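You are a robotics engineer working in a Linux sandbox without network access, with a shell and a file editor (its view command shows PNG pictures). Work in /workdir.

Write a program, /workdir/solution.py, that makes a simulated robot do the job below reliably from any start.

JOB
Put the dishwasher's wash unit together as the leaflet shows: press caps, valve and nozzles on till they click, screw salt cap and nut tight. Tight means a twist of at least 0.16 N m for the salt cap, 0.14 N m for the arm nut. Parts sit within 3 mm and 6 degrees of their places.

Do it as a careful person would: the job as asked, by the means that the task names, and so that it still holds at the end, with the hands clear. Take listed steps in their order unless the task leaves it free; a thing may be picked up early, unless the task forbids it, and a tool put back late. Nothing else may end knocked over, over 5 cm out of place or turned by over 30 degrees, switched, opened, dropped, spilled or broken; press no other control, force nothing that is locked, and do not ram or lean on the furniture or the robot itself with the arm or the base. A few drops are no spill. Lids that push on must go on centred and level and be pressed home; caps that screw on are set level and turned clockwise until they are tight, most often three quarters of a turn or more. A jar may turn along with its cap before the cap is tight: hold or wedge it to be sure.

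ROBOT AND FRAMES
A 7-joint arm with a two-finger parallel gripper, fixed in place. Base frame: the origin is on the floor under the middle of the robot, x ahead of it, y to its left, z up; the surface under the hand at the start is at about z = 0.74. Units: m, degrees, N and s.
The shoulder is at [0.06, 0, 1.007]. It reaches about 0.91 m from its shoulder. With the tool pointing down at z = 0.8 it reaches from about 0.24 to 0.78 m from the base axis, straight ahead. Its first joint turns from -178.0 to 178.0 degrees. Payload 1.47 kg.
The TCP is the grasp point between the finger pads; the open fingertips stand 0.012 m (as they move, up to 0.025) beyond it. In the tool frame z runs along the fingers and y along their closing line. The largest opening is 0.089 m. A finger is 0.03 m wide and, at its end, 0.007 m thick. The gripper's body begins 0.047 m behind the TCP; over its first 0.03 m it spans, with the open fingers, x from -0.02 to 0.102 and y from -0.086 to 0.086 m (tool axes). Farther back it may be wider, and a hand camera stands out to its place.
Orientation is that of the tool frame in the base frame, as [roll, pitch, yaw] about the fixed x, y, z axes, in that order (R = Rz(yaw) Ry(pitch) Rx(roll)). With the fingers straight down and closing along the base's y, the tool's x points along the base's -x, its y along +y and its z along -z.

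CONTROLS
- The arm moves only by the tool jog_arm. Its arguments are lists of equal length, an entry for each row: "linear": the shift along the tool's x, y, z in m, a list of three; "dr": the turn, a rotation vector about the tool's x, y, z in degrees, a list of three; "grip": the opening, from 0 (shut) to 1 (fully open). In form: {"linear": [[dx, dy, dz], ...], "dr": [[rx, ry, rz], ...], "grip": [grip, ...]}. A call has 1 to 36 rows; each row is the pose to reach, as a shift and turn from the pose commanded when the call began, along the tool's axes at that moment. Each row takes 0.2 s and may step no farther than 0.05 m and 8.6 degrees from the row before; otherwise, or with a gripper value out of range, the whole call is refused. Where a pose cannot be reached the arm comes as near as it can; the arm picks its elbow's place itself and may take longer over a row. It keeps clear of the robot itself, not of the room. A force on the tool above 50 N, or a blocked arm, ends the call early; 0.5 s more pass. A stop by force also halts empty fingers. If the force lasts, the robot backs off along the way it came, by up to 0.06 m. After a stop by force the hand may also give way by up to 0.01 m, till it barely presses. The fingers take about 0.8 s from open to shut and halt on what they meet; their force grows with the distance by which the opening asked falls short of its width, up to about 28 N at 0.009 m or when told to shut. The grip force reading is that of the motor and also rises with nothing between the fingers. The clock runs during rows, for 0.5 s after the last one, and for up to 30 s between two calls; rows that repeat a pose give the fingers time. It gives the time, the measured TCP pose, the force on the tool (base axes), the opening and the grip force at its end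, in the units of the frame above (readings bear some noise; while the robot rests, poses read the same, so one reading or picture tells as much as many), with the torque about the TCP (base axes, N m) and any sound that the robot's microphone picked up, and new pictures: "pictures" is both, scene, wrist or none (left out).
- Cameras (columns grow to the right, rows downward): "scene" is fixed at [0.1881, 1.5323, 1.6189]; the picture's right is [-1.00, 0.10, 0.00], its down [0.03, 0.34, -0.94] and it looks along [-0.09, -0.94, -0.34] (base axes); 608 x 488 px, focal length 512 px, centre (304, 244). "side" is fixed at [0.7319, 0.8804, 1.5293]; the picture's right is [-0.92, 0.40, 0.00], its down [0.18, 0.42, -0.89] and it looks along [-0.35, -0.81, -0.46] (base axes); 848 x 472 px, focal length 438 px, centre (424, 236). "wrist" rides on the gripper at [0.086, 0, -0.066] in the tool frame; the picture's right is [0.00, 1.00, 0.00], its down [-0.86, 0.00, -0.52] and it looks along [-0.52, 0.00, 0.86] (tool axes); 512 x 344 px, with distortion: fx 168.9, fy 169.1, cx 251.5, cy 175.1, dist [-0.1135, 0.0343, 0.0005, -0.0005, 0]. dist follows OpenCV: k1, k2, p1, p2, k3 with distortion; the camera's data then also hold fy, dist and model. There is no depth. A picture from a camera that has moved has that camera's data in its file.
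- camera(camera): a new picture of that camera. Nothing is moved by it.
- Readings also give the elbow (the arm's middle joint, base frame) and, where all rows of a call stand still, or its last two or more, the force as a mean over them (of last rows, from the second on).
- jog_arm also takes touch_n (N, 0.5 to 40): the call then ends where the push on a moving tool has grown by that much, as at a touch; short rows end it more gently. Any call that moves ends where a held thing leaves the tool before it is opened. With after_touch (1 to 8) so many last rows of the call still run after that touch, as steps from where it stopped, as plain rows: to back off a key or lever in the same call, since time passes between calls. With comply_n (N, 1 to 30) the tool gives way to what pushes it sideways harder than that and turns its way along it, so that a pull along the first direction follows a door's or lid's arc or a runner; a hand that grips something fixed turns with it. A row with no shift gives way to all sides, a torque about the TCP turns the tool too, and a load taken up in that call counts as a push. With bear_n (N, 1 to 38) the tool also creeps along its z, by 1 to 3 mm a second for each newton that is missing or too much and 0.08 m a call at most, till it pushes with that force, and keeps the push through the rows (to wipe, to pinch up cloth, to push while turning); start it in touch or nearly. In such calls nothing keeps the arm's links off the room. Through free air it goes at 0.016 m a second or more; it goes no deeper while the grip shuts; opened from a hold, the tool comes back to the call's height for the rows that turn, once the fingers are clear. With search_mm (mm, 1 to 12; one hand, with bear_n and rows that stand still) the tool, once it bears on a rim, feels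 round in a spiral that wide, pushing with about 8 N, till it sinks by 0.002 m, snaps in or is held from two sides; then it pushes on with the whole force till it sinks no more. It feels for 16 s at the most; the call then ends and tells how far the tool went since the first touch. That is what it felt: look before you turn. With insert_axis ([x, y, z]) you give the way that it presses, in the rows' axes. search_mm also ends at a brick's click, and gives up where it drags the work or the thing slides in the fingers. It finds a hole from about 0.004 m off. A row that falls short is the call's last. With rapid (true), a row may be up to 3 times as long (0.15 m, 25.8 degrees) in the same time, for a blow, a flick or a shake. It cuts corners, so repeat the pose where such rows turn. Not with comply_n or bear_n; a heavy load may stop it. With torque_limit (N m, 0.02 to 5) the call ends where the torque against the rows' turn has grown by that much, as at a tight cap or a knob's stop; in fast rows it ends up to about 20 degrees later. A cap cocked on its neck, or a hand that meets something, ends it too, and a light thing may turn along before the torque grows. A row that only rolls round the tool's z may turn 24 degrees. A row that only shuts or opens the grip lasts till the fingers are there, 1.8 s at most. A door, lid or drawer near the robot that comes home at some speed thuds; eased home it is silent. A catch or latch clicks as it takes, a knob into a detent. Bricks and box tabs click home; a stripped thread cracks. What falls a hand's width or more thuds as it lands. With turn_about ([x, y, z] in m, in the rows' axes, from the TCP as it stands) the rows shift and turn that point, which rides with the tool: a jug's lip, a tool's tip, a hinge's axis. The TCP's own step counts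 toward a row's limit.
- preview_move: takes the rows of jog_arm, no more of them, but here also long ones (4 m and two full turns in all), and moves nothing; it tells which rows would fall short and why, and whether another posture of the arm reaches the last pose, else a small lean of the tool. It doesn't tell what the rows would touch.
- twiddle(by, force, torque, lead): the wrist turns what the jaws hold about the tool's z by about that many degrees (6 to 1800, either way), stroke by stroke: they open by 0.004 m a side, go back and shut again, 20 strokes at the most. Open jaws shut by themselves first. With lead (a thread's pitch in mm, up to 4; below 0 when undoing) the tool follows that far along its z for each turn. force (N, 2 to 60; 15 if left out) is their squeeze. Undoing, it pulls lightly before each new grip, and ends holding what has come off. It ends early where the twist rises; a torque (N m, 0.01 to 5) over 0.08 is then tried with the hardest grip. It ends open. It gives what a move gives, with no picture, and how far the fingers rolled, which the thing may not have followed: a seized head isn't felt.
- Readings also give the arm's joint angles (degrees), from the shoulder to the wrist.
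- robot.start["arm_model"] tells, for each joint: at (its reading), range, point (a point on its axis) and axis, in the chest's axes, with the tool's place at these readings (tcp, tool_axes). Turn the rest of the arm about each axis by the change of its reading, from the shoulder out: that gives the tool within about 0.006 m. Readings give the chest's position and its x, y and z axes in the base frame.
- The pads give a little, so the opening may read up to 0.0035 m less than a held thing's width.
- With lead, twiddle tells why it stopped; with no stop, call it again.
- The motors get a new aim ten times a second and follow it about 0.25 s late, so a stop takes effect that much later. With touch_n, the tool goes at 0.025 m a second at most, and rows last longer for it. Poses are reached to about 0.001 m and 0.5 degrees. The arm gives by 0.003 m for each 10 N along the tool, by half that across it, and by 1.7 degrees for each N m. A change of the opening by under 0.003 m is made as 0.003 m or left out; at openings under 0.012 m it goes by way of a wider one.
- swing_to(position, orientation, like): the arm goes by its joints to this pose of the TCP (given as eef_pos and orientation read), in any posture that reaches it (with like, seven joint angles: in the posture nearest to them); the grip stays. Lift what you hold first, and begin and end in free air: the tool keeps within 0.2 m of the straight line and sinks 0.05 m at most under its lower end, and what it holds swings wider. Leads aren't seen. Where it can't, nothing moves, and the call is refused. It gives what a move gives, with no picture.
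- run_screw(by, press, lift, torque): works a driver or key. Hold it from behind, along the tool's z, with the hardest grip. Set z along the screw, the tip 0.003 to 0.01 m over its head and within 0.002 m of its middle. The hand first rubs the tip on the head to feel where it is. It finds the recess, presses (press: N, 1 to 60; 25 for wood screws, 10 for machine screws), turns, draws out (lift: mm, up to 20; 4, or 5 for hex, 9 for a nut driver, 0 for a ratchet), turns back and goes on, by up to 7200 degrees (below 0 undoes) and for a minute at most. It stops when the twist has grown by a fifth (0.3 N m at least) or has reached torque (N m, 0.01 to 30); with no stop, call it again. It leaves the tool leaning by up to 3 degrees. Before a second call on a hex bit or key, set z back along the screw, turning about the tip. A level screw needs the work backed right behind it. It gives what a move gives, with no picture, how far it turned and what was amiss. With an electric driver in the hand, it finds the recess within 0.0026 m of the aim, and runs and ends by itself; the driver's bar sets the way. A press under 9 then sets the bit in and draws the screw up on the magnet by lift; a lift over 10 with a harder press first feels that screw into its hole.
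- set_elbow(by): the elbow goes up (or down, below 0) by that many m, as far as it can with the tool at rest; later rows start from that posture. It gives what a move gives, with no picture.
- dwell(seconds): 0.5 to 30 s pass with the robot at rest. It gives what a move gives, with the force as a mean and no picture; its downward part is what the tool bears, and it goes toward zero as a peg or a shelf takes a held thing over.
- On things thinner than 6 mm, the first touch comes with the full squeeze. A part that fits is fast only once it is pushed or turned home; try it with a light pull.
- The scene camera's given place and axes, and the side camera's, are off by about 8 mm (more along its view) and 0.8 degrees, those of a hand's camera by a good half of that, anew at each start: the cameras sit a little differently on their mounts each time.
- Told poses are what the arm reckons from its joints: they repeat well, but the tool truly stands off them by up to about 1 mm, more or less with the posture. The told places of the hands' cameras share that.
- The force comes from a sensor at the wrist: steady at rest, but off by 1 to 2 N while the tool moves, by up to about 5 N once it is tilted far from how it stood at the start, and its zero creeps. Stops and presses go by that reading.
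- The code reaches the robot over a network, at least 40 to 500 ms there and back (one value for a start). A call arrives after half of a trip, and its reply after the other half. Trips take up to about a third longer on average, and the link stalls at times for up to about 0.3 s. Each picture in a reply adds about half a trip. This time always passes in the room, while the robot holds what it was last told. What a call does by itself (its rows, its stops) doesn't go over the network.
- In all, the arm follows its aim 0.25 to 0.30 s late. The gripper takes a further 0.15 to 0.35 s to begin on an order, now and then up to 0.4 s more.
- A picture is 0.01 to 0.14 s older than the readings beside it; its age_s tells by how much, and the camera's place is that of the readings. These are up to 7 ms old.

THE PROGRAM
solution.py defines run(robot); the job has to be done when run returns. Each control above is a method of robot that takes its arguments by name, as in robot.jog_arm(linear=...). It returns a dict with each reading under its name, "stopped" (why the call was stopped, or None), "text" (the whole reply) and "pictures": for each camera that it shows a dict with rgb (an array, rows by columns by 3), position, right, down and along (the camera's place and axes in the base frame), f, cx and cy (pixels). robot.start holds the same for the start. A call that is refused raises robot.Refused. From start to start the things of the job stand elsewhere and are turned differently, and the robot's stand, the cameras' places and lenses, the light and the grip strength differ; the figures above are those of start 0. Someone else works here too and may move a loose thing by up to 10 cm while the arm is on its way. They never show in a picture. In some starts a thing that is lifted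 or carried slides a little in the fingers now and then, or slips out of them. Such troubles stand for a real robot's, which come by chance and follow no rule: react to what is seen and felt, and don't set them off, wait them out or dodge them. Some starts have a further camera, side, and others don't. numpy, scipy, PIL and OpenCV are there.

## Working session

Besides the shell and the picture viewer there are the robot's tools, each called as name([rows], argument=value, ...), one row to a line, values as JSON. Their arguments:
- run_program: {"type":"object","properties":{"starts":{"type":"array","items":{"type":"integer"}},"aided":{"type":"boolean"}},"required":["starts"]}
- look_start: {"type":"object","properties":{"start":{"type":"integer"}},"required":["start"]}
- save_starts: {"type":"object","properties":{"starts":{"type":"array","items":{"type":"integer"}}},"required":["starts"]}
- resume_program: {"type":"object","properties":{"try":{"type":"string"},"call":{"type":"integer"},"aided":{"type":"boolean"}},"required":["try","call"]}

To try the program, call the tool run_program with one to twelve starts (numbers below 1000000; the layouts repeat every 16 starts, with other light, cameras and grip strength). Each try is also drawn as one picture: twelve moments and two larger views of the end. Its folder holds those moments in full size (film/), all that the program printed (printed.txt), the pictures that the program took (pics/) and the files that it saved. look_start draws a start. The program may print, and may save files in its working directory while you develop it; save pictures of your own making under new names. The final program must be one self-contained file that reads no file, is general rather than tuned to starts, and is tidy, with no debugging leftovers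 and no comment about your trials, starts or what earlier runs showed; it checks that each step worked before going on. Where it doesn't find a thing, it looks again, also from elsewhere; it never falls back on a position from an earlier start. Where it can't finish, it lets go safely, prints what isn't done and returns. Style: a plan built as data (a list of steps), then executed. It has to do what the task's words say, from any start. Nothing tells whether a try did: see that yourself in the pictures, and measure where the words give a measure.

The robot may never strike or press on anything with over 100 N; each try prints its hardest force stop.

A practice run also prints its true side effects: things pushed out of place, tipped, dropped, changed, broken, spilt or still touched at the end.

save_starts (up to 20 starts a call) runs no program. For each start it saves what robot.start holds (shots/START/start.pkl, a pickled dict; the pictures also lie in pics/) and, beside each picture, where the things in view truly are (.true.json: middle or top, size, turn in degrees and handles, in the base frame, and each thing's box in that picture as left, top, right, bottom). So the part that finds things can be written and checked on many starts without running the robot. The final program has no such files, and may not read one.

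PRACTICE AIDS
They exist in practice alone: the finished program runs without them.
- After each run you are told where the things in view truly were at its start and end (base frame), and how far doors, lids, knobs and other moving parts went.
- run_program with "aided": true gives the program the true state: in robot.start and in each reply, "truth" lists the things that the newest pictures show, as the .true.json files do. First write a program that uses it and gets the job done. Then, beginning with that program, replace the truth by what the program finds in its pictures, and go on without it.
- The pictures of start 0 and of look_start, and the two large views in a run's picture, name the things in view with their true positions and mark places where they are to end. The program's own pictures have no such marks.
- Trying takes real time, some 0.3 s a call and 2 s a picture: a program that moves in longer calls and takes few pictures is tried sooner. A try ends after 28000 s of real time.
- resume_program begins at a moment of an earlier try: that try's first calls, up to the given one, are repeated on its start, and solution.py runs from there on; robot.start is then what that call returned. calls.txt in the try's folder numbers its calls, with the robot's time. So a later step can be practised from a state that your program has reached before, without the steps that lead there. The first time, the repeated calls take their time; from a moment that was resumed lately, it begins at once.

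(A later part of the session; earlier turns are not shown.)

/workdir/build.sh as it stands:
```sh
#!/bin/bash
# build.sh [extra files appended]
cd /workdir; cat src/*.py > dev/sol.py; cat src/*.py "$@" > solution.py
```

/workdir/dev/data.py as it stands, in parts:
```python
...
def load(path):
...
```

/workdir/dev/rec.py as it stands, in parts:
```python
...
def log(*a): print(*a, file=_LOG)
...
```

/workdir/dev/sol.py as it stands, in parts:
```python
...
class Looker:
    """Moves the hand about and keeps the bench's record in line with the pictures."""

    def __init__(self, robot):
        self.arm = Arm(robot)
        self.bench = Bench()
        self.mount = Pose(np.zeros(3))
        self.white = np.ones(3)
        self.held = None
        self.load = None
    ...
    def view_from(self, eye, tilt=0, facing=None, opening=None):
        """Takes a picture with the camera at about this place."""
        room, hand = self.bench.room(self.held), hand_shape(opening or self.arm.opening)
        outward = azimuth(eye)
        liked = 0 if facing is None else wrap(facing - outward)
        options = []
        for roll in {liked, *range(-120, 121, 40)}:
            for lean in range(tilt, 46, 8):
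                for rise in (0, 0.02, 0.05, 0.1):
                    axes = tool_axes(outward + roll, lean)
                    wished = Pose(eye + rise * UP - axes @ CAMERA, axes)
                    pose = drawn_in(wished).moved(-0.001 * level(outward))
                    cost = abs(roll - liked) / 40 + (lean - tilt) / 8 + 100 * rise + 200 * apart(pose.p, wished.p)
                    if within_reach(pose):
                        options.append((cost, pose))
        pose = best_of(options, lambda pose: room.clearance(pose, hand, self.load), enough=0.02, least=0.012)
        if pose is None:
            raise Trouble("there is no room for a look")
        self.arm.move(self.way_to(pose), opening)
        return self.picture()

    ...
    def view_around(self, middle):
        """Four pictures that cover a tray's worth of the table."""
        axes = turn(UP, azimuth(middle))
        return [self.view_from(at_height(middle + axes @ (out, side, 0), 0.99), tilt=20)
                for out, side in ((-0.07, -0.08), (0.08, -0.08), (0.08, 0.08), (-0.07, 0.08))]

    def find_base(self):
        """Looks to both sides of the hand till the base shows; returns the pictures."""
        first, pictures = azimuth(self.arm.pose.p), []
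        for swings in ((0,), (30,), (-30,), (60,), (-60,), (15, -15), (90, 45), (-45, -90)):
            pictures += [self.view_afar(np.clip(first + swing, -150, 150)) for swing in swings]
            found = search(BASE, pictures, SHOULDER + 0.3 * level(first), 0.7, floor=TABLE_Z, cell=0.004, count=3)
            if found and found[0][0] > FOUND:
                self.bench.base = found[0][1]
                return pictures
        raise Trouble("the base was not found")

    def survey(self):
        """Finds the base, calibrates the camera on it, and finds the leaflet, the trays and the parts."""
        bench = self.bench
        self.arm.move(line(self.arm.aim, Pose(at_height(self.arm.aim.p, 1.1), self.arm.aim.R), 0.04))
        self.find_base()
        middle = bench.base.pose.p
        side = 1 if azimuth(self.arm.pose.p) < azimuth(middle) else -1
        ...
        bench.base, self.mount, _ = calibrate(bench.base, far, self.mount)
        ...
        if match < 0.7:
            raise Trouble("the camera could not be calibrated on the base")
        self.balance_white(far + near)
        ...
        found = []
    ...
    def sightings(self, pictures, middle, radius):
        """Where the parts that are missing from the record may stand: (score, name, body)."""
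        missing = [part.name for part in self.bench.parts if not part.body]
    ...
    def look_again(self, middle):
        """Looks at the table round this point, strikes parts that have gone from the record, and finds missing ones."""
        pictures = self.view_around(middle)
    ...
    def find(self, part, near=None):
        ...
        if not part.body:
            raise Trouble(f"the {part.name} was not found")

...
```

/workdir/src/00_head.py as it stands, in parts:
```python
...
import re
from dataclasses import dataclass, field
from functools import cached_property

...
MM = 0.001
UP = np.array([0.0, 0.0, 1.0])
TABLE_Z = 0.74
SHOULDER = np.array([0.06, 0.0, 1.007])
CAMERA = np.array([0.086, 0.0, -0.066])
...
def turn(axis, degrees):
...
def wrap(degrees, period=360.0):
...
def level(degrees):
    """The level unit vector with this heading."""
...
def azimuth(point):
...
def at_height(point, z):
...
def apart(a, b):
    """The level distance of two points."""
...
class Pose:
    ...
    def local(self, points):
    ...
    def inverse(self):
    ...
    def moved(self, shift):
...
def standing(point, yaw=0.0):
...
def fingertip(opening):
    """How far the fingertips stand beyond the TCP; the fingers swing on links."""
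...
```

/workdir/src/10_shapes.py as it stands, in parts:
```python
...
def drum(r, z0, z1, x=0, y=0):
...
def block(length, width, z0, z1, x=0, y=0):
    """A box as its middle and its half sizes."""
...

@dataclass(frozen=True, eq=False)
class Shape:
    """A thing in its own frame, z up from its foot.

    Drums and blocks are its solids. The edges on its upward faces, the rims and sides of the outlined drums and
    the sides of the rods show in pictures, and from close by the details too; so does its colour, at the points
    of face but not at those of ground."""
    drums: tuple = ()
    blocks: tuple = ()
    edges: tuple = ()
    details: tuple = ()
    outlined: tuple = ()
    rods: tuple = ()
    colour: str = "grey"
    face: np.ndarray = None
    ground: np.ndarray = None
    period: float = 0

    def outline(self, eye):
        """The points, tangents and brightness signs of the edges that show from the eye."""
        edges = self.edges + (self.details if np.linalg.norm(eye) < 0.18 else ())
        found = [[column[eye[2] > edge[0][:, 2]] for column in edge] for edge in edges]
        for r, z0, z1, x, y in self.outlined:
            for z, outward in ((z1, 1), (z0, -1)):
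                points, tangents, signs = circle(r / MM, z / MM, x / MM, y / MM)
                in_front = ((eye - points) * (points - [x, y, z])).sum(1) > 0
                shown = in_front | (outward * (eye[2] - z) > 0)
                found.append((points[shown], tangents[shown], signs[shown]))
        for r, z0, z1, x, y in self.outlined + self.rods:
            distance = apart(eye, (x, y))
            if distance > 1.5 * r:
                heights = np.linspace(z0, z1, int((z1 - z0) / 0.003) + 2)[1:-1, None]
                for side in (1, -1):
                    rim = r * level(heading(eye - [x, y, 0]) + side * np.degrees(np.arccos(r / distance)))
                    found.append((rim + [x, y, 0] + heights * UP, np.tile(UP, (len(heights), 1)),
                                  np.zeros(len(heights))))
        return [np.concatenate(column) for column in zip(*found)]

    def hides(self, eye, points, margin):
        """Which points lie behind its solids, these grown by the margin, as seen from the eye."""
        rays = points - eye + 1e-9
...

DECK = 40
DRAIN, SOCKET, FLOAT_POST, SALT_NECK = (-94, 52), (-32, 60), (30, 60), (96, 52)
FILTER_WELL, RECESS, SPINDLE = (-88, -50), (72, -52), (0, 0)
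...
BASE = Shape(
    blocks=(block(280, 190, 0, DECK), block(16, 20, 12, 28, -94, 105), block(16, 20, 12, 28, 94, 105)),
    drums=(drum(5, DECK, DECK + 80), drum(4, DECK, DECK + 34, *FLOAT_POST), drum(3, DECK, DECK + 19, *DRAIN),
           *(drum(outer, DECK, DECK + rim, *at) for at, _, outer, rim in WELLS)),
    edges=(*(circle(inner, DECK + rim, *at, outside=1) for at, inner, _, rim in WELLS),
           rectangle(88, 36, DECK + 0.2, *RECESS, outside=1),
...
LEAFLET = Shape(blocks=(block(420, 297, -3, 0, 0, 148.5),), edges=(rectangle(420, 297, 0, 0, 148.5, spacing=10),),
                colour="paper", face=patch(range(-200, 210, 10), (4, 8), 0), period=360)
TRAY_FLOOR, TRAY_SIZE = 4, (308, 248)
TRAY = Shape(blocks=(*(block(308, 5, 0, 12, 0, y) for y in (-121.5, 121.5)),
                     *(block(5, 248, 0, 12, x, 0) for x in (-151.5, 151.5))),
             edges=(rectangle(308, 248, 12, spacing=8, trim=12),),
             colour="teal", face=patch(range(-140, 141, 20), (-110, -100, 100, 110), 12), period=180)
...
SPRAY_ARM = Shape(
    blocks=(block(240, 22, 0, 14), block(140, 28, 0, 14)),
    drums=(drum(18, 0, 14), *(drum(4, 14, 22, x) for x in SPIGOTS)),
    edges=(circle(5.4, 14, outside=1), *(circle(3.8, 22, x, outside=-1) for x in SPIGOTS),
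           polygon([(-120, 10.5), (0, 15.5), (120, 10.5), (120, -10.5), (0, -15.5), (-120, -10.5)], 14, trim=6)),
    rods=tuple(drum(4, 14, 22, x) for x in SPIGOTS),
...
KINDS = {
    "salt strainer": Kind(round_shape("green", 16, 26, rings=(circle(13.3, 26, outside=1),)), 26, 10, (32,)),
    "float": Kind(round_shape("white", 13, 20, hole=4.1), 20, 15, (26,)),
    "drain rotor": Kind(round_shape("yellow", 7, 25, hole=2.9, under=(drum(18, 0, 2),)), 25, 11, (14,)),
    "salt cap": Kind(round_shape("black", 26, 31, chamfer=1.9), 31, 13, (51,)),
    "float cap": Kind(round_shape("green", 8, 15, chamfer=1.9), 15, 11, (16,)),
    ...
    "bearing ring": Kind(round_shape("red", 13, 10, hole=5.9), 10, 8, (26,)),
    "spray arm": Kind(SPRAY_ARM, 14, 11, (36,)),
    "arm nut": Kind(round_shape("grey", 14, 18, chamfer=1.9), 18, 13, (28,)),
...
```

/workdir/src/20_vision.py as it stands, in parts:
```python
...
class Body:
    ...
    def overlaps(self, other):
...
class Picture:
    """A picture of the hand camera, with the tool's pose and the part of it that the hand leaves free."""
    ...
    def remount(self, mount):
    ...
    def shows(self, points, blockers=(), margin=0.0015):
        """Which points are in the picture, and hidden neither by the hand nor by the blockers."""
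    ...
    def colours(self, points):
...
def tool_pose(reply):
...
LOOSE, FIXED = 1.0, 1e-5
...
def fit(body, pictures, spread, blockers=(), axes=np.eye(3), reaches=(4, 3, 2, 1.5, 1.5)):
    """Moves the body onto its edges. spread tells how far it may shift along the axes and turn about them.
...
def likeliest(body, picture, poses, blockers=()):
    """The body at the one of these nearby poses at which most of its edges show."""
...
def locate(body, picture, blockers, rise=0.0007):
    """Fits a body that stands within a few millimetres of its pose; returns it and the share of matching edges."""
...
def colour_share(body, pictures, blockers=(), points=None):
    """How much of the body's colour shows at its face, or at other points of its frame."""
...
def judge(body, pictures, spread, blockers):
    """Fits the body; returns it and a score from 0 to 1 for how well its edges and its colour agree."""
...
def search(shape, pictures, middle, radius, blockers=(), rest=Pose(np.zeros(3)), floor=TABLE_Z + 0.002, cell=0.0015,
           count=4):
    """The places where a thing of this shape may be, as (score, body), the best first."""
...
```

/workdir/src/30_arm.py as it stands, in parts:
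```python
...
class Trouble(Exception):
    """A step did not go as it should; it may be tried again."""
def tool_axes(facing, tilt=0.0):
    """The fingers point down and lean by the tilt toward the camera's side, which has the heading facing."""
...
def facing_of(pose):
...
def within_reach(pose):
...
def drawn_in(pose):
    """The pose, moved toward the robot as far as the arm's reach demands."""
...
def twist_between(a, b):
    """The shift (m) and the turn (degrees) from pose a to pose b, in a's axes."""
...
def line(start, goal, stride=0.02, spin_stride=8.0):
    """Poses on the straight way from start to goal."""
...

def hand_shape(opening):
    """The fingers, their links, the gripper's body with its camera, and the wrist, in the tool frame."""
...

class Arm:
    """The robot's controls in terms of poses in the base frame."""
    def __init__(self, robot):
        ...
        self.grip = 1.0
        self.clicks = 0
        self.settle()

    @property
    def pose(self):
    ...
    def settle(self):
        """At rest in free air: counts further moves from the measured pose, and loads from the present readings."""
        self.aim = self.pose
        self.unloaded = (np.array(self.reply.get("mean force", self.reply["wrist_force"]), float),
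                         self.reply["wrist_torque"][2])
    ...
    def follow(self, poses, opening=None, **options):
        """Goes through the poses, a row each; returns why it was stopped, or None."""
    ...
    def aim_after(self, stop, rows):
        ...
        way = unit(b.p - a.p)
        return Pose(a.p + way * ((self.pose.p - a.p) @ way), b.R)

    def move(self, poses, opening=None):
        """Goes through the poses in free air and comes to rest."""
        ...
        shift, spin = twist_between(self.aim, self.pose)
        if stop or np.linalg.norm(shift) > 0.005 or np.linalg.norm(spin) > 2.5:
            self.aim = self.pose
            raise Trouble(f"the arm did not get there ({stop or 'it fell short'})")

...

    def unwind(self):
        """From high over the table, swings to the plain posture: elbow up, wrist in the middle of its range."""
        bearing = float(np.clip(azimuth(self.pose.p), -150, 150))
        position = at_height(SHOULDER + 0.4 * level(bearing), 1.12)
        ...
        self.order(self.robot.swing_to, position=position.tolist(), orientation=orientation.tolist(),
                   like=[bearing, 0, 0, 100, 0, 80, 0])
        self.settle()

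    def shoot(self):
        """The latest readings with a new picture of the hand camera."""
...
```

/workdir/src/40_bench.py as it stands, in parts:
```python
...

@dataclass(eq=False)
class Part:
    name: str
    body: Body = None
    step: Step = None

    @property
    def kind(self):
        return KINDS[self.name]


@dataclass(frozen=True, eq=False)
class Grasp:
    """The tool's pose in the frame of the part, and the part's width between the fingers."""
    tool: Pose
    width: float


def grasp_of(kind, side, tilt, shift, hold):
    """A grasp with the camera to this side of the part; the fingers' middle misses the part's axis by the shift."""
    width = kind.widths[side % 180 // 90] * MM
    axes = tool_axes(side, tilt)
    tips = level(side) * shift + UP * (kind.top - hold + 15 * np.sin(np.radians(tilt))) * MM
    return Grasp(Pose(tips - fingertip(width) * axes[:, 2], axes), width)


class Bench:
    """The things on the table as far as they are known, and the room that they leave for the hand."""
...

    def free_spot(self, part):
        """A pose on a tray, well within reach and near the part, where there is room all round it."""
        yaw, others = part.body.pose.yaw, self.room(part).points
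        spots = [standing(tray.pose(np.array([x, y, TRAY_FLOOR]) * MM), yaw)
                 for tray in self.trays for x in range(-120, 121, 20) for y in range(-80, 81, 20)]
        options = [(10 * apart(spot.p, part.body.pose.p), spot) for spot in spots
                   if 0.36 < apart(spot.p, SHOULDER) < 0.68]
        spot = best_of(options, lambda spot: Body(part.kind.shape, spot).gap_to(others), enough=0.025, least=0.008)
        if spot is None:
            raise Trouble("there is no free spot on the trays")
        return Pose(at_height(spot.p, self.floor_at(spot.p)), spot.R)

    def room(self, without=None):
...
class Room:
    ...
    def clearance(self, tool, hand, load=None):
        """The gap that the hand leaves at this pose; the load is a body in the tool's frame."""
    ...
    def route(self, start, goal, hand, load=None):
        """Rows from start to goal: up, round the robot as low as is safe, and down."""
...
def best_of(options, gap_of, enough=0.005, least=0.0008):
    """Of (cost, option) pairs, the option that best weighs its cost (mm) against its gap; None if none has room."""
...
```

```bash
cd /workdir && awk '/===== arm nut/,/===== blue nozzle/' runs/008_start11/log.txt | sed 's/stopped in row \([0-9]*\): the force on the tool changed by as much as was asked.*/TOUCH \1/' | grep -v "jog_arm 1 " | cut -c1-170 | head -70
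```

```text
===== arm nut (0, 0)
  #393 t815 jog_arm 15  p[585.2, 103.9, 807.0] F[0.2, -0.4, -0.1] Tz0.01 w44.8/0 j3,7 5,2
  #394 picture
   nadir [-0.1  -0.18  1.65] 0.96
  #395 t818 jog_arm 8  p[670.9, 120.9, 794.5] F[0.0, -0.4, -0.1] Tz0.01 w36.7/0 j3,7 4,2
  #396 t820 jog_arm 6 {'touch_n': 4} p[670.8, 121.0, 774.0] F[0.1, -0.1, -0.2] Tz0.00 w36.7/0 j3,7 4,2
   in hand [ 0.56  0.61 29.96] roll 0 tilt 0
  #398 picture
   seen 0.37 -2.2 0.97 33 0.75
  #399 t828 jog_arm 32  p[427.4, 436.9, 902.7] F[-0.1, -0.2, -0.5] Tz0.00 w28.0/28 j3,7 46,-135
  #400 picture
   seen -0.02 6.0 0.8 35 0.98
   base [-0.01 -0.2  -0.18] 0.03 1.0 107
   arm [0.7  0.59 0.63] 0.21 0.62 128
  #401 t830 jog_arm 5  p[427.0, 435.8, 891.5] F[0.0, -0.3, -0.4] Tz0.01 w28.0/28 j3,7 45,-134
   over [-0.15 -0.14 14.91]
  #402 t833 jog_arm 18 {'touch_n': 3} p[427.7, 436.1, 886.5] F[0.6, -0.8, -3.1] Tz-0.01 w28.0/28 j3,7 45,-135 TOUCH 12
   probe [0. 0.] foot [ 0.42  0.21 75.91] True
  #403 t834 jog_arm 8 {'touch_n': 6} p[427.6, 436.6, 886.6] F[-0.3, -1.5, 0.2] Tz0.00 w28.0/28 j3,7 45,-134 TOUCH 4
   deeper [ 0.35  0.62 76.01]
  #404 t836 jog_arm 9 {'touch_n': 6} p[427.6, 436.6, 886.6] F[-0.2, -0.8, 0.4] Tz0.01 w28.0/28 j3,7 45,-134 TOUCH 4
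   deeper [ 0.35  0.62 76.01]
  #405 t841 jog_arm 24 {'torque_limit': 0.1} p[426.7, 435.9, 885.8] F[0.7, -1.5, 3.8] Tz0.03 w28.0/29 j3,7 13,46
   stroke 24 193 F [ 0.9 -0.7  3.4] T 0.02 foot [0.47 0.39 9.21]
  #407 t848 jog_arm 23  p[426.8, 436.2, 883.8] F[-0.1, -0.6, 0.1] Tz0.00 w36.7/0 j3,7 42,-119
  #409 t855 jog_arm 24 {'torque_limit': 0.1} p[427.5, 435.6, 883.0] F[2.9, 1.7, 1.6] Tz0.02 w27.7/28 j3,7 10,61
   stroke 24 385 F [3.1 2.5 1.2] T 0.01 foot [1.22 0.1  6.41]
  #411 t862 jog_arm 25  p[427.6, 436.4, 881.7] F[-0.2, -0.5, 0.1] Tz0.00 w36.7/0 j3,7 42,-120
  #413 t869 jog_arm 24 {'torque_limit': 0.1} p[426.9, 436.0, 880.9] F[0.5, -1.6, 3.5] Tz0.03 w28.0/28 j3,7 10,61
   stroke 24 577 F [ 0.7 -0.8  3.1] T 0.02 foot [0.69 0.28 4.31]
  #415 t876 jog_arm 25  p[427.4, 436.7, 879.3] F[-0.3, -0.2, -0.1] Tz0.02 w36.7/0 j3,7 42,-119
  #417 t882 jog_arm 24 {'torque_limit': 0.1} p[426.4, 436.2, 878.4] F[-1.7, -3.3, 4.6] Tz0.02 w27.2/28 j3,7 10,61
   stroke 24 769 F [-1.5 -2.5  4.2] T 0.01 foot [0.08 0.45 1.81]
  #419 t890 jog_arm 25  p[427.8, 436.1, 877.0] F[-0.3, -0.3, 0.1] Tz0.00 w37.2/0 j3,7 42,-119
  #421 t897 jog_arm 24 {'torque_limit': 0.1} p[426.5, 436.0, 876.4] F[-1.1, -1.1, 3.3] Tz0.03 w28.0/28 j3,7 10,61
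   stroke 24 962 F [-0.9 -0.3  2.9] T 0.02 foot [ 0.31  0.39 -0.19]
  #423 t904 jog_arm 25  p[427.4, 435.6, 874.4] F[-0.3, -0.5, -0.2] Tz0.00 w36.7/0 j3,7 42,-119
  #425 t911 jog_arm 24 {'torque_limit': 0.1} p[426.9, 436.1, 873.8] F[-1.4, -1.0, 3.8] Tz0.03 w27.2/27 j3,7 10,61
   stroke 24 1154 F [-1.2 -0.2  3.4] T 0.02 foot [ 0.65  0.44 -2.79]
   stroke 0 1154 F [0.14 0.24 2.05] T 0.02 foot [ 0.99  0.49 -3.29]
   stroke 0 1154 F [-0.04  0.3   1.87] T 0.02 foot [ 0.19  0.19 -3.59]
   stroke 0 1154 F [0.63 0.28 2.04] T 0.01 foot [ 0.6   0.22 -3.39]
   stroke 0 1154 F [0.56 0.07 2.18] T 0.02 foot [ 0.41  0.47 -3.29]
   stroke 0 1154 F [0.47 0.24 2.03] T 0.0 foot [ 0.45  0.31 -3.29]
   stroke 0 1154 F [ 0.25 -0.09  1.7 ] T 0.0 foot [ 0.55  0.41 -3.39]
   stroke 0 1154 F [0.99 0.39 1.87] T -0.01 foot [ 0.7   0.41 -3.19]
   stroke 0 1154 F [0.39 0.15 1.91] T -0.01 foot [ 0.61  0.4  -3.59]
   NOT TIGHT
  #462 t952 jog_arm 3  p[426.8, 435.6, 911.8] F[-0.6, -0.3, -0.4] Tz0.00 w37.2/0 j3,7 10,61
  #463 picture
   check [1.16 0.18 6.19] -0.0 0.9 58 0.99
===== blue nozzle (-45, 0)
```

```bash
cd /workdir && sed -n 512,545p runs/008_start9/log.txt | sed 's/stopped in row \([0-9]*\): the force on the tool changed by as much as was asked.*/TOUCH \1/' | cut -c1-190; ls runs/008_start9/; head -c 600 runs/008_start9/calls.txt
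```

```text
  #318 picture
  #319 t642 jog_arm 14  p[158.4, 591.1, 800.3] F[0.3, 0.0, -0.1] Tz0.02 w15.6/28 j3,7 24,12
  #320 t644 jog_arm 15 {'touch_n': 3} p[158.3, 592.1, 780.0] F[0.4, -0.3, 0.8] Tz0.02 w15.6/28 j3,7 23,12 TOUCH 12
  #321 t646 jog_arm 1  p[158.3, 592.1, 779.9] F[0.3, -0.4, 0.3] Tz0.01 w24.4/0 j3,7 23,12
  #322 t647 jog_arm 4  p[158.4, 591.8, 829.9] F[0.3, -0.4, 0.1] Tz0.00 w24.4/0 j3,7 25,11
===== sump sieve (72, -52)
  #323 t650 jog_arm 8  p[153.2, 732.1, 797.3] F[0.3, -0.1, -0.1] Tz0.03 w24.4/0 j3,7 21,8
  #324 picture
   nadir [-0.34  0.14 -0.31] 0.88
  #325 t652 jog_arm 10  p[154.8, 797.6, 797.1] F[0.0, -0.1, 0.0] Tz0.01 w39.6/0 j3,7 3,51
  #326 t654 jog_arm 6 {'touch_n': 4} p[154.5, 798.4, 775.3] F[0.3, 0.2, 0.3] Tz0.02 w39.6/0 j3,7 2,52
  #327 t655 jog_arm 1  p[154.4, 798.5, 775.8] F[0.1, 0.4, 1.4] Tz0.04 w30.0/28 j3,7 2,52
   in hand [-5.16  0.48 34.25] roll -28 tilt 32
  #328 picture
   seen -0.4 0.8 0.94 69 1.0
  #329 t657 jog_arm 12  p[155.0, 792.9, 859.3] F[0.4, -0.2, -0.3] Tz0.05 w0.0/20 j3,7 4,49 stopped in row 6: the held thing left the tool; the commanded pose is now the measured one
   TROUBLE the arm did not get there (stopped in row 6: the held thing left the tool; the commanded pose is now the measured one)
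  #330 picture
  #331 t659 jog_arm 1  p[154.7, 792.8, 858.9] F[0.5, -0.2, -0.1] Tz0.05 w10.0/0 j3,7 4,49
  #332 t660 jog_arm 4  p[154.5, 792.5, 908.8] F[0.0, -0.2, 0.3] Tz0.03 w10.0/0 j3,7 5,46
  #333 t666 jog_arm 24  p[517.3, 117.4, 898.7] F[-0.1, -0.3, 0.3] Tz0.03 w10.0/0 j3,7 -6,0
  #334 picture
  #335 t668 jog_arm 7  p[655.9, 175.0, 898.7] F[0.0, -0.3, 0.4] Tz0.02 w10.0/0 j3,7 -4,-2
  #336 picture
  #337 t670 jog_arm 7  p[597.7, 309.2, 898.3] F[0.1, -0.2, 0.0] Tz0.01 w10.0/0 j3,7 2,1
  #338 picture
  #339 t672 jog_arm 7  p[461.2, 248.5, 898.1] F[0.3, -0.1, 0.5] Tz0.02 w10.0/0 j3,7 3,-1
  #340 picture
  #341 t678 jog_arm 14  p[197.7, 567.0, 897.9] F[0.3, 0.1, 0.1] Tz0.03 w10.0/0 j3,7 20,7
  #342 picture
  #343 t680 jog_arm 7  p[216.0, 715.2, 898.1] F[0.1, -0.2, 0.1] Tz0.01 w10.0/0 j3,7 17,8
  #344 picture
  #345 t682 jog_arm 7  p[68.3, 732.1, 898.2] F[0.2, 0.1, -0.3] Tz0.03 w10.0/0 j3,7 20,10
  #346 picture
bench.pkl
cal.pkl
calls.txt
film
film.png
log.txt
p0003.pkl
p0005.pkl
p0007.pkl
p0009.pkl
p0011.pkl
p0013.pkl
p0015.pkl
p0017.pkl
p0019.pkl
p0021.pkl
p0023.pkl
p0025.pkl
p0027.pkl
p0029.pkl
p0031.pkl
p0033.pkl
p0035.pkl
p0037.pkl
p0039.pkl
p0043.pkl
p0045.pkl
p0050.pkl
p0052.pkl
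p0056.pkl
p0058.pkl
p0063.pkl
p0065.pkl
p0069.pkl
p0075.pkl
p0079.pkl
p0081.pkl
p0086.pkl
p0088.pkl
p0090.pkl
p0092.pkl
p0094.pkl
p0096.pkl
p0098.pkl
p0102.pkl
p0104.pkl
p0135.pkl
p0137.pkl
p0141.pkl
p0147.pkl
p0151.pkl
p0153.pkl
p0168.pkl
p0170.pkl
p0174.pkl
p0176.pkl
p0192.pkl
p0194.pkl
p0198.pkl
p0200.pkl
p0205.pkl
p0207.pkl
p0211.pkl
p0213.pkl
p0240.pkl
p0246.pkl
p0250.pkl
p0252.pkl
p0279.pkl
p0285.pkl
p0289.pkl
p0291.pkl
p0318.pkl
p0324.pkl
p0328.pkl
p0330.pkl
p0334.pkl
p0336.pkl
p0338.pkl
p0340.pkl
p0342.pkl
p0344.pkl
p0346.pkl
p0348.pkl
p0350.pkl
p0354.pkl
p0360.pkl
p0364.pkl
p0366.pkl
p0384.pkl
p0386.pkl
p0390.pkl
p0392.pkl
p0397.pkl
p0399.pkl
p0401.pkl
p0403.pkl
p0405.pkl
p0407.pkl
p0409.pkl
p0411.pkl
p0413.pkl
p0415.pkl
p0417.pkl
p0419.pkl
p0421.pkl
p0423.pkl
p0425.pkl
p0427.pkl
p0428.pkl
p0432.pkl
p0434.pkl
p0436.pkl
p0438.pkl
p0440.pkl
p0442.pkl
p0444.pkl
p0446.pkl
p0448.pkl
p0450.pkl
p0452.pkl
p0454.pkl
p0456.pkl
p0458.pkl
p0460.pkl
p0461.pkl
p0465.pkl
p0467.pkl
p0469.pkl
p0471.pkl
p0473.pkl
p0475.pkl
p0477.pkl
p0479.pkl
p0481.pkl
p0483.pkl
p0485.pkl
p0487.pkl
p0489.pkl
p0491.pkl
p0493.pkl
p0494.pkl
p0498.pkl
pics
printed.txt
solution.py
1 1.2 s jog_arm
2 6.6 s jog_arm
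3 6.7 s camera
4 10.3 s jog_arm
5 10.3 s camera
6 12.6 s jog_arm
7 12.6 s camera
8 14.9 s jog_arm
9 15.0 s camera
10 17.2 s jog_arm
11 17.3 s camera
12 19.5 s jog_arm
13 19.6 s camera
14 28.6 s jog_arm
15 28.7 s camera
16 32.1 s jog_arm
17 32.2 s camera
18 35.7 s jog_arm
19 35.8 s camera
20 39.2 s jog_arm
21 39.3 s camera
22 47.0 s jog_arm
23 47.0 s camera
24 49.1 s jog_arm
25 49.2 s camera
26 51.2 s jog_arm
27 51.3 s camera
28 53.3 s jog_arm
29 53.4 s camera
30 84.6 s jog_arm
31 84.6 s camera
32 86.7 s jog_arm
33 86.8 s camera
34 88.8 s jog_arm
35 88.9 s camera
```

```bash
cd /workdir && ./build.sh dev/rec.py && cat > dev/t12.py <<'E'
from view import *
import re,glob
errs=[]
for d in sorted(glob.glob('/workdir/runs/008_start*')):
    e=[]
    for f in sorted(glob.glob(d+'/p0*.pkl'))[:18]:
        r=pickle.load(open(f,'rb'));t=tool_pose(r)
        lean=Rotation.from_matrix(tool_axes(facing_of(t)).T@t.R).as_rotvec(degrees=True)
        e.append((lean[0],lean[1]-min((0,20,25,28,33,36),key=lambda k:abs(k-lean[1]))))
    if e: print(d[-8:],np.round(np.mean(e,0),2),np.round(np.std(e,0),2),np.abs(e).max(0))
E
cd dev && python3 t12.py; cat ../runs/008_start4/log.txt | cut -c1-400 | head -8
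```

```text
_start10 [-0.06  0.02] [0.13 0.14] [0.28 0.3 ]
_start11 [-0.01  0.01] [0.11 0.12] [0.19 0.2 ]
_start12 [-0.05 -0.03] [0.12 0.13] [0.27 0.3 ]
_start14 [-0.07 -0.03] [0.12 0.13] [0.2 0.3]
_start15 [-0.06  0.04] [0.15 0.13] [0.28 0.2 ]
_start16 [ 0.04 -0.02] [0.1  0.16] [0.2 0.3]
8_start2 [-0.07 -0.09] [0.13 0.11] [0.3 0.3]
8_start3 [0.   0.02] [0.11 0.09] [0.2 0.2]
8_start8 [-0.03  0.01] [0.11 0.11] [0.27 0.2 ]
8_start9 [-0.11  0.04] [0.11 0.13] [0.28 0.3 ]
  #1 t1 jog_arm 3  p[409.9, -24.1, 1100.4] F[-0.1, 0.2, 0.1] Tz0.00 w88.7/0 j3,7 -48,-149
  #2 t4 jog_arm 26  p[458.4, -27.3, 1099.8] F[-0.4, 0.2, 0.2] Tz0.02 w88.7/0 j3,7 -32,-175 out of reach, approached as far as the arm can: row 9 (row 9: the arm would meet the robot's body; short by 0.005 m and 6.0 degrees)
Traceback (most recent call last):
  File "solution.py", line 1439, in run
    try: _run(r)
         ~~~~^^^
  File "solution.py", line 1392, in run
    fitter.survey()
```

```bash
cd /workdir && python3 - <<'E'
import re
s=open('src/10_shapes.py').read()
i=s.index('@dataclass(frozen=True, eq=False)\nclass Step:')
s=s[:i]+'''@dataclass(frozen=True, eq=False)
class Step:
    """What is done, with which part, and the part's place on the base or on the part named by on.

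    The heights are those of its foot over the deck: it passes over what it is to cover, meets its guide at entry,
    comes to rest there under a light push, and ends at home. A screw has a pitch and is tight at the torque."""
    action: str
    part: str = ""
    at: tuple = None
    on: str = ""
    over: float = 0
    entry: float = 0
    rest: float = 0
    home: float = 0
    pitch: float = 0
    torque: float = 0

    def __str__(self):
        return f"{self.action} the {self.part or 'wash unit'}"


PLAN = [
    Step("survey"),
    Step("lay", "salt strainer", SALT_NECK, entry=13.2),
    Step("lay", "float", FLOAT_POST, entry=33.7),
    Step("lay", "drain rotor", DRAIN, entry=19),
    Step("screw", "salt cap", SALT_NECK, over=26, entry=14, rest=6.9, home=1, pitch=4, torque=0.16),
    Step("press", "float cap", FLOAT_POST, entry=33.7, rest=27.2, home=25.9),
    Step("press", "drain cover", DRAIN, over=25, entry=11, rest=1.3),
    Step("lay", "fine filter", FILTER_WELL, entry=12.2),
    Step("press", "check valve", SOCKET, entry=8.4, rest=8.4),
    Step("lay", "sump sieve", RECESS, entry=5.2),
    Step("lay", "coarse filter", FILTER_WELL, entry=32, rest=2.6, home=2.6),
    Step("lay", "feed tower", SPINDLE, entry=80),
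    Step("lay", "bearing ring", SPINDLE, entry=80, rest=42, home=42),
    Step("lay", "spray arm", SPINDLE, entry=80, rest=52, home=52),
    Step("screw", "arm nut", SPINDLE, entry=80, rest=76.5, home=69.1, pitch=1.25, torque=0.14),
    *(Step("press", f"{colour} nozzle", (side * x, 0), on="spray arm", entry=74.2, rest=74.2, home=66)
      for colour, x in (("blue", 45), ("blue", 77), ("orange", 109)) for side in (-1, 1)),
    Step("align", "spray arm"),
    Step("inspect"),
]
'''
open('src/10_shapes.py','w').write(s)

s=open('src/00_head.py').read()
s=s.replace("from dataclasses import dataclass, field\n","from dataclasses import dataclass, field, replace\n")
open('src/00_head.py','w').write(s)

s=open('src/30_arm.py').read()
a=s.index('def hand_shape(opening):');b=s.index('class Arm:')
s=s[:a]+'''def hand_shape(*openings):
    """The fingers at these openings, their links, the gripper's body with its camera, and the wrist; tool frame."""
    fingers = []
    for opening in set(openings):
        tip, inner = fingertip(opening) / MM, opening / 2 / MM
        fingers += [block(width, thickness, z0, z1, 0, side * (inner + thickness / 2)) for side in (1, -1)
                    for width, thickness, z0, z1 in ((30, 8, tip - 16, tip), (30, 14, tip - 36, tip - 16),
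                                                     (42, 34, -47, tip - 36))]
    return Shape(blocks=(*fingers, block(126, 176, -77, -45, 41), block(180, 180, -130, -77, 28),
                         block(140, 140, -330, -130)))


'''+s[b:]
s=s.replace('''        self.clicks = 0
        self.settle()
''','''        self.clicks = 0
        self.aim = self.pose
        self.settle()
''')
s=s.replace('''        """At rest in free air: counts further moves from the measured pose, and loads from the present readings."""
        self.aim = self.pose
''','''        """At rest in free air: brings the aim to the measured pose, but for the joints' play, and zeroes the loads."""
        shift, spin = twist_between(self.pose, self.aim)
        self.aim = self.pose @ Pose(np.clip(0.4 * shift, -0.0003, 0.0003), turn(np.clip(0.4 * spin, -0.1, 0.1), 1))
''')
s=s.replace("return Pose(a.p + way * ((self.pose.p - a.p) @ way), b.R)","return Pose(a.p + way * ((self.pose.p - a.p) @ way), self.pose.R)")
s=s.replace('''        if stop or np.linalg.norm(shift) > 0.005 or np.linalg.norm(spin) > 2.5:
            self.aim = self.pose
            raise''','''        self.settle()
        if stop or np.linalg.norm(shift) > 0.007 or np.linalg.norm(spin) > 2.5:
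            raise''')
s=s.replace('''                   like=[bearing, 0, 0, 100, 0, 80, 0])
        self.settle()''','''                   like=[bearing, 0, 0, 100, 0, 80, 0])
        self.aim = self.pose
        self.settle()''')
open('src/30_arm.py','w').write(s)

s=open('src/40_bench.py').read()
a=s.index('@dataclass(eq=False)\nclass Part:');b=s.index('@dataclass(frozen=True, eq=False)\nclass Grasp:')
s=s[:a]+'''@dataclass(eq=False)
class Part:
    """A part: its body, or where it was last while it is missing; the step that fitted it; how far it is screwed on."""
    name: str
    body: Body = None
    last_seen: np.ndarray = None
    step: Step = None
    turned: float = 0

    @property
    def kind(self):
        return KINDS[self.name]

    @property
    def top(self):
        return self.body.pose.p + self.kind.top * MM * UP

    def put(self, pose):
        self.body, self.last_seen = Body(self.kind.shape, pose), pose.p

    def strike(self):
        self.body = self.step = None


'''+s[b:]
a=s.index('class Bench:');b=s.index('    def free_spot(self, part):')
s=s[:a]+'''def over_deck(point, height):
    """The point at this height (mm) over the deck."""
    return at_height(point, TABLE_Z + (DECK + height) * MM)


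class Bench:
    """The things on the table as far as they are known, and the room that they leave for the hand."""

    def __init__(self):
        self.base = self.leaflet = None
        self.trays = []
        self.parts = [Part(step.part) for step in PLAN if step.at]

    def part(self, name):
        return next(part for part in self.parts if part.name == name)

    def fitted(self):
        return [part for part in self.parts if part.step]

    def loose(self):
        return [part for part in self.parts if not part.step]

    def fixtures(self):
        return [body for body in (self.base, self.leaflet, *self.trays) if body] + [part.body for part in self.fitted()]

    def bodies(self, without=None):
        bodies = self.fixtures() + [part.body for part in self.loose() if part.body]
        return [body for body in bodies if not without or body is not without.body]

    def on_base(self, point):
        return (abs(self.base.pose.local(point)[:2]) < np.array(BASE_SIZE) * MM / 2).all()

    def floor_at(self, point):
        on_tray = any((abs(tray.pose.local(point)[:2]) < np.array(TRAY_SIZE) * MM / 2).all() for tray in self.trays)
        return TABLE_Z + (DECK if self.on_base(point) else on_tray * TRAY_FLOOR) * MM

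    def move_base(self, pose):
        """Records the base's new pose; the parts on it go along."""
        pose = standing(at_height(pose.p, TABLE_Z), pose.yaw)
        for part in self.parts:
            if part.body and self.on_base(part.body.pose.p):
                part.put(pose @ self.base.pose.inverse() @ part.body.pose)
        self.base.pose = pose

    def seat(self, step):
        """The pose in which the step's part is to end."""
        frame = self.part(step.on).body.pose if step.on else self.base.pose
        return standing(over_deck(frame(np.array([*step.at, 0]) * MM), step.home), frame.yaw)

'''+s[b:]
s=s.replace('''        yaw, others = part.body.pose.yaw, self.room(part).points
        spots = [standing(tray.pose(np.array([x, y, TRAY_FLOOR]) * MM), yaw)
                 for tray in self.trays for x in range(-120, 121, 20) for y in range(-80, 81, 20)]
        options = [(10 * apart(spot.p, part.body.pose.p), spot) for spot in spots
                   if 0.36 < apart(spot.p, SHOULDER) < 0.68]
''','''        others = self.room(part).points
        spots = [standing(at_height(tray.pose(np.array([x, y, 0]) * MM), TABLE_Z + TRAY_FLOOR * MM), part.body.pose.yaw)
                 for tray in self.trays for x in range(-120, 121, 20) for y in range(-80, 81, 20)]
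        options = [(10 * apart(spot.p, part.body.pose.p), spot) for spot in spots
                   if 0.36 < apart(spot.p, SHOULDER) < 0.68]
''')
s=s.replace("        return Pose(at_height(spot.p, self.floor_at(spot.p)), spot.R)\n","        return spot\n")
open('src/40_bench.py','w').write(s)

s=open('src/10_shapes.py').read()
s=s.replace("DECK = 40\n","DECK, BASE_SIZE = 40, (280, 190)\n").replace("block(280, 190, 0, DECK)","block(*BASE_SIZE, 0, DECK)")
open('src/10_shapes.py','w').write(s)
E
cat > src/50_looking.py <<'E'


# --------------------------------------------------------------------------------------------------------- looking

FOUND, STILL_THERE = 0.5, 0.3
LEAFLET_REST = Pose(np.zeros(3), turn([1, 0, 0], 60))
ON_FLOOR = (0.01, 0.01, 0.0005, FIXED, FIXED, 0.1)
IN_PLACE = (0.001, 0.001, 0.002, FIXED, FIXED, 0.03)


def in_view(body, picture, blockers):
    return picture.shows(body.pose(body.shape.face), blockers).mean()


class Looker:
    """Moves the hand about and keeps the bench's record in line with the pictures."""

    def __init__(self, robot):
        self.arm = Arm(robot)
        self.bench = Bench()
        self.mount = Pose(np.zeros(3))
        self.white = np.ones(3)
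        self.held = None
        self.load = None

    def picture(self):
        return Picture(self.arm.shoot(), self.mount, self.white)

    def way_to(self, goal, start=None, opening=None):
        hand = hand_shape(self.arm.opening, opening or self.arm.opening)
        return self.bench.room(self.held).route(start or self.arm.aim, goal, hand, self.load)

    def view_from(self, eye, tilt=0, facing=None):
        """Takes a picture with the camera at about this place."""
        room, hand = self.bench.room(self.held), hand_shape(self.arm.opening)
        outward = azimuth(eye)
        liked = 0 if facing is None else wrap(facing - outward)
        options = []
        for roll in {liked, *range(-120, 121, 40)}:
            for lean in range(tilt, 46, 8):
                for rise in (0, 0.02, 0.05, 0.1):
                    axes = tool_axes(outward + roll, lean)
                    wished = Pose(eye + rise * UP - axes @ CAMERA, axes)
                    pose = drawn_in(wished).moved(-0.001 * level(outward))
                    pose = pose.moved(max(0.23 - apart(pose.p, SHOULDER), 0) * level(azimuth(pose.p)))
                    cost = abs(roll - liked) / 40 + (lean - tilt) / 8 + 100 * rise + 200 * apart(pose.p, wished.p)
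                    if within_reach(pose):
                        options.append((cost, pose))
        pose = best_of(options, lambda pose: room.clearance(pose, hand, self.load), enough=0.02, least=0.012)
        if pose is None:
            raise Trouble("there is no room for a look")
        self.arm.move(self.way_to(pose))
        return self.picture()

    def view_afar(self, bearing):
        return self.view_from(at_height(SHOULDER + 0.55 * level(bearing), 1.13), tilt=25)

    def view_around(self, middle, skew=0):
        """Four pictures that cover a tray's worth of the table."""
        axes = turn(UP, azimuth(middle) + skew)
        return [self.view_from(at_height(middle + axes @ (out, side, 0), 0.99), tilt=20)
                for out, side in ((-0.07, -0.08), (0.08, -0.08), (0.08, 0.08), (-0.07, 0.08))]

    def find_base(self):
        """Looks to both sides of the hand till the base shows."""
        first, pictures = azimuth(self.arm.pose.p), []
        for swings in ((0,), (30,), (-30,), (60,), (-60,), (15, -15), (90, 45), (-45, -90)):
            pictures += [self.view_afar(np.clip(first + swing, -150, 150)) for swing in swings]
            found = search(BASE, pictures, SHOULDER + 0.3 * level(first), 0.7, floor=TABLE_Z, cell=0.004, count=3)
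            if found and found[0][0] > FOUND:
                return found[0][1]
        raise Trouble("the base was not found")

    def survey(self, step):
        """Finds the base, calibrates the camera on it, and finds the leaflet, the trays and the parts."""
        self.arm.retreat()
        bench = self.bench = Bench()
        bench.base = self.find_base()
        middle = bench.base.pose.p
        side = 1 if azimuth(self.arm.pose.p) < azimuth(middle) else -1
        far = [self.view_afar(azimuth(middle) + side * swing) for swing in (-40, -20, 0, 20, 40)]
        self.calibrate(far)
        leaflets = search(LEAFLET, far, middle, 0.6, [bench.base], rest=LEAFLET_REST, floor=TABLE_Z, cell=0.004)
        bench.leaflet = leaflets[0][1] if leaflets and leaflets[0][0] > STILL_THERE else None
        near = [self.view_from(at_height(middle + CAMERA[0] * level(facing), 0.985), facing=facing)
                for facing in azimuth(middle) + np.array([-135, -45, 45, 135])]
        if self.calibrate(far + near) < 0.7:
            raise Trouble("the camera could not be calibrated on the base")
        for score, tray in search(TRAY, far + near, middle, 0.7, bench.fixtures(), floor=TABLE_Z, cell=0.004):
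            if score > 0.4 and all(apart(tray.pose.p, other.pose.p) > 0.24 for other in bench.trays):
                bench.trays.append(tray)
        if not bench.trays:
            raise Trouble("no tray was found")
        found = []
        for tray in bench.trays:
            pictures = self.view_around(tray.pose.p)
            tray.pose = fit(tray, pictures, ON_FLOOR, [bench.base])[0].pose
            found += self.sightings(pictures + near, tray.pose.p)
        self.record(found, FOUND)
        dev_survey(self)  #dev

    def calibrate(self, pictures):
        """Fits the camera's mount on the base, whose grey deck is also the measure of white; returns the match."""
        base, mount, match = calibrate(self.bench.base, pictures, self.mount)
        face = base.pose(BASE.face)
        white = np.median(np.vstack([picture.colours(face)[picture.shows(face)] for picture in pictures]), axis=0)
        tool_z = pictures[0].told.R.T @ pictures[0].tool.R[:, 2]
        self.mount, self.white = mount.moved((base.pose.p[2] - TABLE_Z) * tool_z), white / white.mean()
        self.bench.base.pose = Pose(at_height(base.pose.p, TABLE_Z), base.pose.R)
        for picture in pictures:
            picture.remount(self.mount)
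            picture.white = self.white
        return match

    def sightings(self, pictures, middle, floor=TABLE_Z + 0.002):
        """Where the parts that are missing from the record may stand: (score, name, body)."""
        missing = [part.name for part in self.bench.parts if not part.body]
        return [(score, name, body) for name in dict.fromkeys(missing)
                for score, body in search(KINDS[name].shape, pictures, middle, 0.26, self.bench.fixtures(),
                                          floor=floor, count=3 + missing.count(name))]

    def record(self, sightings, least):
        """Gives the best sightings that stand on a floor and overlap nothing known to the missing parts."""
        bench = self.bench
        for score, name, body in sorted(sightings, key=lambda entry: -entry[0]):
            part = next((part for part in bench.parts if part.name == name and not part.body), None)
            floor = bench.floor_at(body.pose.p)
            if part and score > least and abs(body.pose.p[2] - floor) < 0.012:
                body.pose = Pose(at_height(body.pose.p, floor), body.pose.R)
                if not any(body.overlaps(other) for other in bench.bodies()):
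                    part.put(body.pose)
                    log('   record', name, body.pose.p * 1e3, round(score, 2))  #dev

    def look_again(self, middle, least=FOUND, skew=0):
        """Looks at the table round this point, strikes parts that have gone from the record, and finds missing ones."""
        bench, pictures = self.bench, self.view_around(middle, skew)
        for part in bench.loose():
            if part.body and apart(part.body.pose.p, middle) < 0.22:
                if judge(part.body, pictures, ON_FLOOR, bench.bodies(part))[1] < STILL_THERE:
                    log('   struck', part.name)  #dev
                    part.strike()
        self.record(self.sightings(pictures, middle), least)
        if apart(middle, bench.base.pose.p) < 0.25:
            self.record(self.sightings(pictures, bench.base.pose.p, TABLE_Z + DECK * MM), least)

    def find(self, part):
        """Makes sure that the part is in the record, looking first where it was last seen."""
        places = [part.last_seen, *(tray.pose.p for tray in self.bench.trays), self.bench.base.pose.p]
        for least, skew in ((FOUND, 0), (0.35, 45)):
            for middle in places:
                if not part.body and middle is not None:
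                    self.look_again(middle, least, skew)
        if not part.body:
            raise Trouble(f"the {part.name} was not found")

    def look_at(self, part, facing):
        """Measures the part's place from straight above; tells whether it and its neighbours stand as recorded."""
        bench, place = self.bench, part.body.pose.p
        picture = self.view_from(part.top + 0.11 * UP, facing=facing)
        body, match = locate(part.body, picture, bench.bodies(part))
        score = match * colour_share(body, [picture], bench.bodies(part)) ** 0.5
        log('   nadir', (body.pose.p - place) * 1e3, round(match, 2), round(score, 2))  #dev
        part.put(standing(at_height(body.pose.p, place[2]), body.pose.yaw))
        gone = [part] * bool(score < STILL_THERE)
        for other in bench.loose():
            if other is not part and other.body and apart(other.body.pose.p, place) < 0.15:
                blockers = bench.bodies(other)
                if in_view(other.body, picture, blockers) > 0.9:
                    score = judge(other.body, [picture], ON_FLOOR, blockers)[1]
                    if score < 0.35: log('   neighbour', other.name, round(score, 2))  #dev
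                    gone += [other] * bool(score < 0.08)
        for other in gone:
            other.strike()
        if gone:
            self.look_again(place)
        return not gone

    def track_base(self, picture):
        """Corrects the poses of the base and the spray arm from a picture taken over them; tells whether it could."""
        bench = self.bench
        load = [Body(self.load.shape, picture.tool @ self.load.pose)] if self.load else []
        for reaches in ((4, 3, 2, 1.5, 1.5), (12, 9, 6, 4, 3, 2, 1.5, 1.5)):
            base, match, count = fit(bench.base, [picture], (0.004, 0.004, 0.001, FIXED, FIXED, 0.03),
                                     load + [part.body for part in bench.fitted()], reaches=reaches)
            log('   base', (base.pose.p - bench.base.pose.p) * 1e3, round(wrap(base.pose.yaw - bench.base.pose.yaw), 2), round(match, 2), count)  #dev
            if match > 0.7 and count > 30:
                bench.move_base(base.pose)
                return not bench.part("spray arm").step or self.track_spray_arm(picture, load)
        return False

    def track_spray_arm(self, picture, load):
        """Finds how the spray arm, which spins freely, is turned; its nozzles go along."""
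        bench = self.bench
        spray, nozzles = bench.part("spray arm"), [part for part in bench.fitted() if part.step.on]
        drums = tuple(drum(8, 14, 30, part.step.at[0]) for part in nozzles)
        shape = replace(SPRAY_ARM, drums=SPRAY_ARM.drums + drums, outlined=drums)
        blockers = load + [part.body for part in bench.fitted() if part.name == "arm nut"]
        hub, found = bench.seat(spray.step).p, []
        for yaw in spray.body.pose.yaw + np.array([0, 30, -30, 60, -60, 90]):
            poses = [standing(hub, yaw + change) for change in np.arange(-16, 16, 0.2)]
            body = likeliest(Body(shape, standing(hub, yaw)), picture, poses, blockers)
            found.append(fit(body, [picture], (0.0003, 0.0003, 0.001, FIXED, 0.01, 0.05), blockers, body.pose.R,
                             (2, 1.5, 1.5)))
            if found[-1][1] > 0.6:
                break
        body, match, count = max(found, key=lambda entry: entry[1])
        log('   arm', body.pose.R.T @ (body.pose.p - hub) * 1e3, 'yaw', round(wrap(body.pose.yaw - bench.base.pose.yaw), 2), 'lean', round(body.pose.lean, 1), round(match, 2), count, len(found))  #dev
        if match < 0.4 or count < 20:
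            return False
        spray.put(standing(at_height(body.pose.p, hub[2]), body.pose.yaw))
        for part in nozzles:
            part.put(bench.seat(part.step))
        return True

    def look_over_base(self):
        """Brings the base's pose up to date from high above it, wherever it has gone; returns the pictures."""
        bench = self.bench
        pictures = self.view_around(bench.base.pose.p)
        if not any(map(self.track_base, pictures)):
            found = search(BASE, pictures, bench.base.pose.p, 0.35, floor=TABLE_Z, cell=0.004, count=3)
            if found and found[0][0] > STILL_THERE:
                bench.move_base(found[0][1].pose)
            if not any(map(self.track_base, pictures)):
                raise Trouble("the base was not found")
        return pictures

    def check(self, part):
        """Makes sure that the part shows in its place: from where the hand is, or else from two other sides."""
        for look in range(3):
            facing = azimuth(part.top) + 140 * look - 210
            picture = self.view_from(part.top + 0.12 * UP, facing=facing) if look else self.picture()
            self.track_base(picture)
            body, score = judge(part.body, [picture], IN_PLACE, self.bench.bodies(part))
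            log('   check', (body.pose.p - part.body.pose.p) * 1e3, round(wrap(body.pose.yaw - part.body.pose.yaw), 1), round(score, 2))  #dev
            if score > STILL_THERE:
                return
        part.strike()
        raise Trouble(f"the {part.name} does not show in its place")
E
python3 - <<'E'
s=open('/workdir/src/30_arm.py').read()
a=s.index('    def unwind(self):');b=s.index('        bearing = float(np.clip(azimuth(self.pose.p)')
s=s[:a]+'''    def retreat(self):
        """Rises high over the table and swings to the plain posture: elbow up, wrist in the middle of its range."""
        self.follow([drawn_in(pose) for pose in line(self.aim, Pose(at_height(self.aim.p, 1.12), self.aim.R), 0.04)])
'''+s[b:]
open('/workdir/src/30_arm.py','w').write(s)
E
sed -n '/^class Arm/,$p' src/30_arm.py
```

```text
class Arm:
    """The robot's controls in terms of poses in the base frame."""

    def __init__(self, robot):
        self.robot = robot
        self.reply = robot.start
        self.grip = 1.0
        self.clicks = 0
        self.aim = self.pose
        self.settle()

    @property
    def pose(self):
        return tool_pose(self.reply)

    @property
    def opening(self):
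        return self.reply["grip_width"]

    @property
    def force(self):
        return np.array(self.reply.get("mean force", self.reply["wrist_force"])) - self.unloaded[0]

    @property
    def twist(self):
        """The torque that resists a clockwise turn."""
        return self.reply["wrist_torque"][2] - self.unloaded[1]

    def settle(self):
        """At rest in free air: brings the aim to the measured pose, but for the joints' play, and zeroes the loads."""
        shift, spin = twist_between(self.pose, self.aim)
        self.aim = self.pose @ Pose(np.clip(0.4 * shift, -0.0003, 0.0003), turn(np.clip(0.4 * spin, -0.1, 0.1), 1))
        self.unloaded = (np.array(self.reply.get("mean force", self.reply["wrist_force"]), float),
                         self.reply["wrist_torque"][2])

    def order(self, control, **arguments):
        try:
            self.reply = control(**arguments)
        except self.robot.Refused as refusal:
            raise Trouble(f"the robot refused a move ({refusal})")
        self.clicks += bool(re.search(r"heard:.*(snap|click)", self.reply["text"]))

    def follow(self, poses, opening=None, **options):
        """Goes through the poses, a row each; returns why it was stopped, or None."""
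        if opening is not None:
            self.grip = float(np.clip(opening / FULL_OPENING, 0, 1))
        poses = [pose for a, b in zip([self.aim, *poses], poses) for pose in line(a, b, 0.048, 8.5)]
        for first in range(0, len(poses), 36):
            rows = poses[first:first + 36]
            shifts, spins = zip(*(twist_between(self.aim, pose) for pose in rows))
            self.order(self.robot.jog_arm, linear=np.array(shifts).tolist(), dr=np.array(spins).tolist(),
                       grip=[self.grip] * len(rows), **options)
            stop = self.reply["stopped"]
            self.aim = self.aim_after(stop, [self.aim, *rows]) if stop else rows[-1]
            if stop and "left the tool" in stop:
                raise Trouble("the part slipped out of the fingers")
            if stop:
                return stop

    def aim_after(self, stop, rows):
        """A touch leaves the commanded pose on the line of its row; other stops leave it at the measured pose."""
        row = re.search(r"row (\d+).*on the row's line", stop)
        if not row:
            return self.pose
        a, b = rows[int(row[1]) - 1], rows[int(row[1])]
        way = unit(b.p - a.p)
        return Pose(a.p + way * ((self.pose.p - a.p) @ way), self.pose.R)

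    def move(self, poses, opening=None):
        """Goes through the poses in free air and comes to rest."""
        stop = self.follow(poses + poses[-1:], opening)
        shift, spin = twist_between(self.aim, self.pose)
        self.settle()
        if stop or np.linalg.norm(shift) > 0.007 or np.linalg.norm(spin) > 2.5:
            raise Trouble(f"the arm did not get there ({stop or 'it fell short'})")

    def touch(self, goal, stride, force=3):
        """Goes straight toward the goal; tells whether something was met on the way."""
        return bool(self.follow(line(self.aim, goal, stride), touch_n=force))

    def bear(self, push):
        """Bears down with about this force, and eases what pushes sideways."""
        goal = self.aim.moved((push - self.force[2]) * give(self.aim.p) + 0.00015 * self.force * (1, 1, 0))
        return self.follow(line(self.aim, goal, 0.002) + [goal] * 2)

    def set_opening(self, opening):
        self.follow([self.aim], opening)

    def retreat(self):
        """Rises high over the table and swings to the plain posture: elbow up, wrist in the middle of its range."""
        self.follow([drawn_in(pose) for pose in line(self.aim, Pose(at_height(self.aim.p, 1.12), self.aim.R), 0.04)])
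        bearing = float(np.clip(azimuth(self.pose.p), -150, 150))
        position = at_height(SHOULDER + 0.4 * level(bearing), 1.12)
        orientation = Rotation.from_matrix(tool_axes(bearing)).as_euler("xyz", degrees=True)
        self.order(self.robot.swing_to, position=position.tolist(), orientation=orientation.tolist(),
                   like=[bearing, 0, 0, 100, 0, 80, 0])
        self.aim = self.pose
        self.settle()

    def shoot(self):
        """The latest readings with a new picture of the hand camera."""
        return {**self.reply, "pictures": self.robot.camera(camera="wrist")["pictures"]}
```

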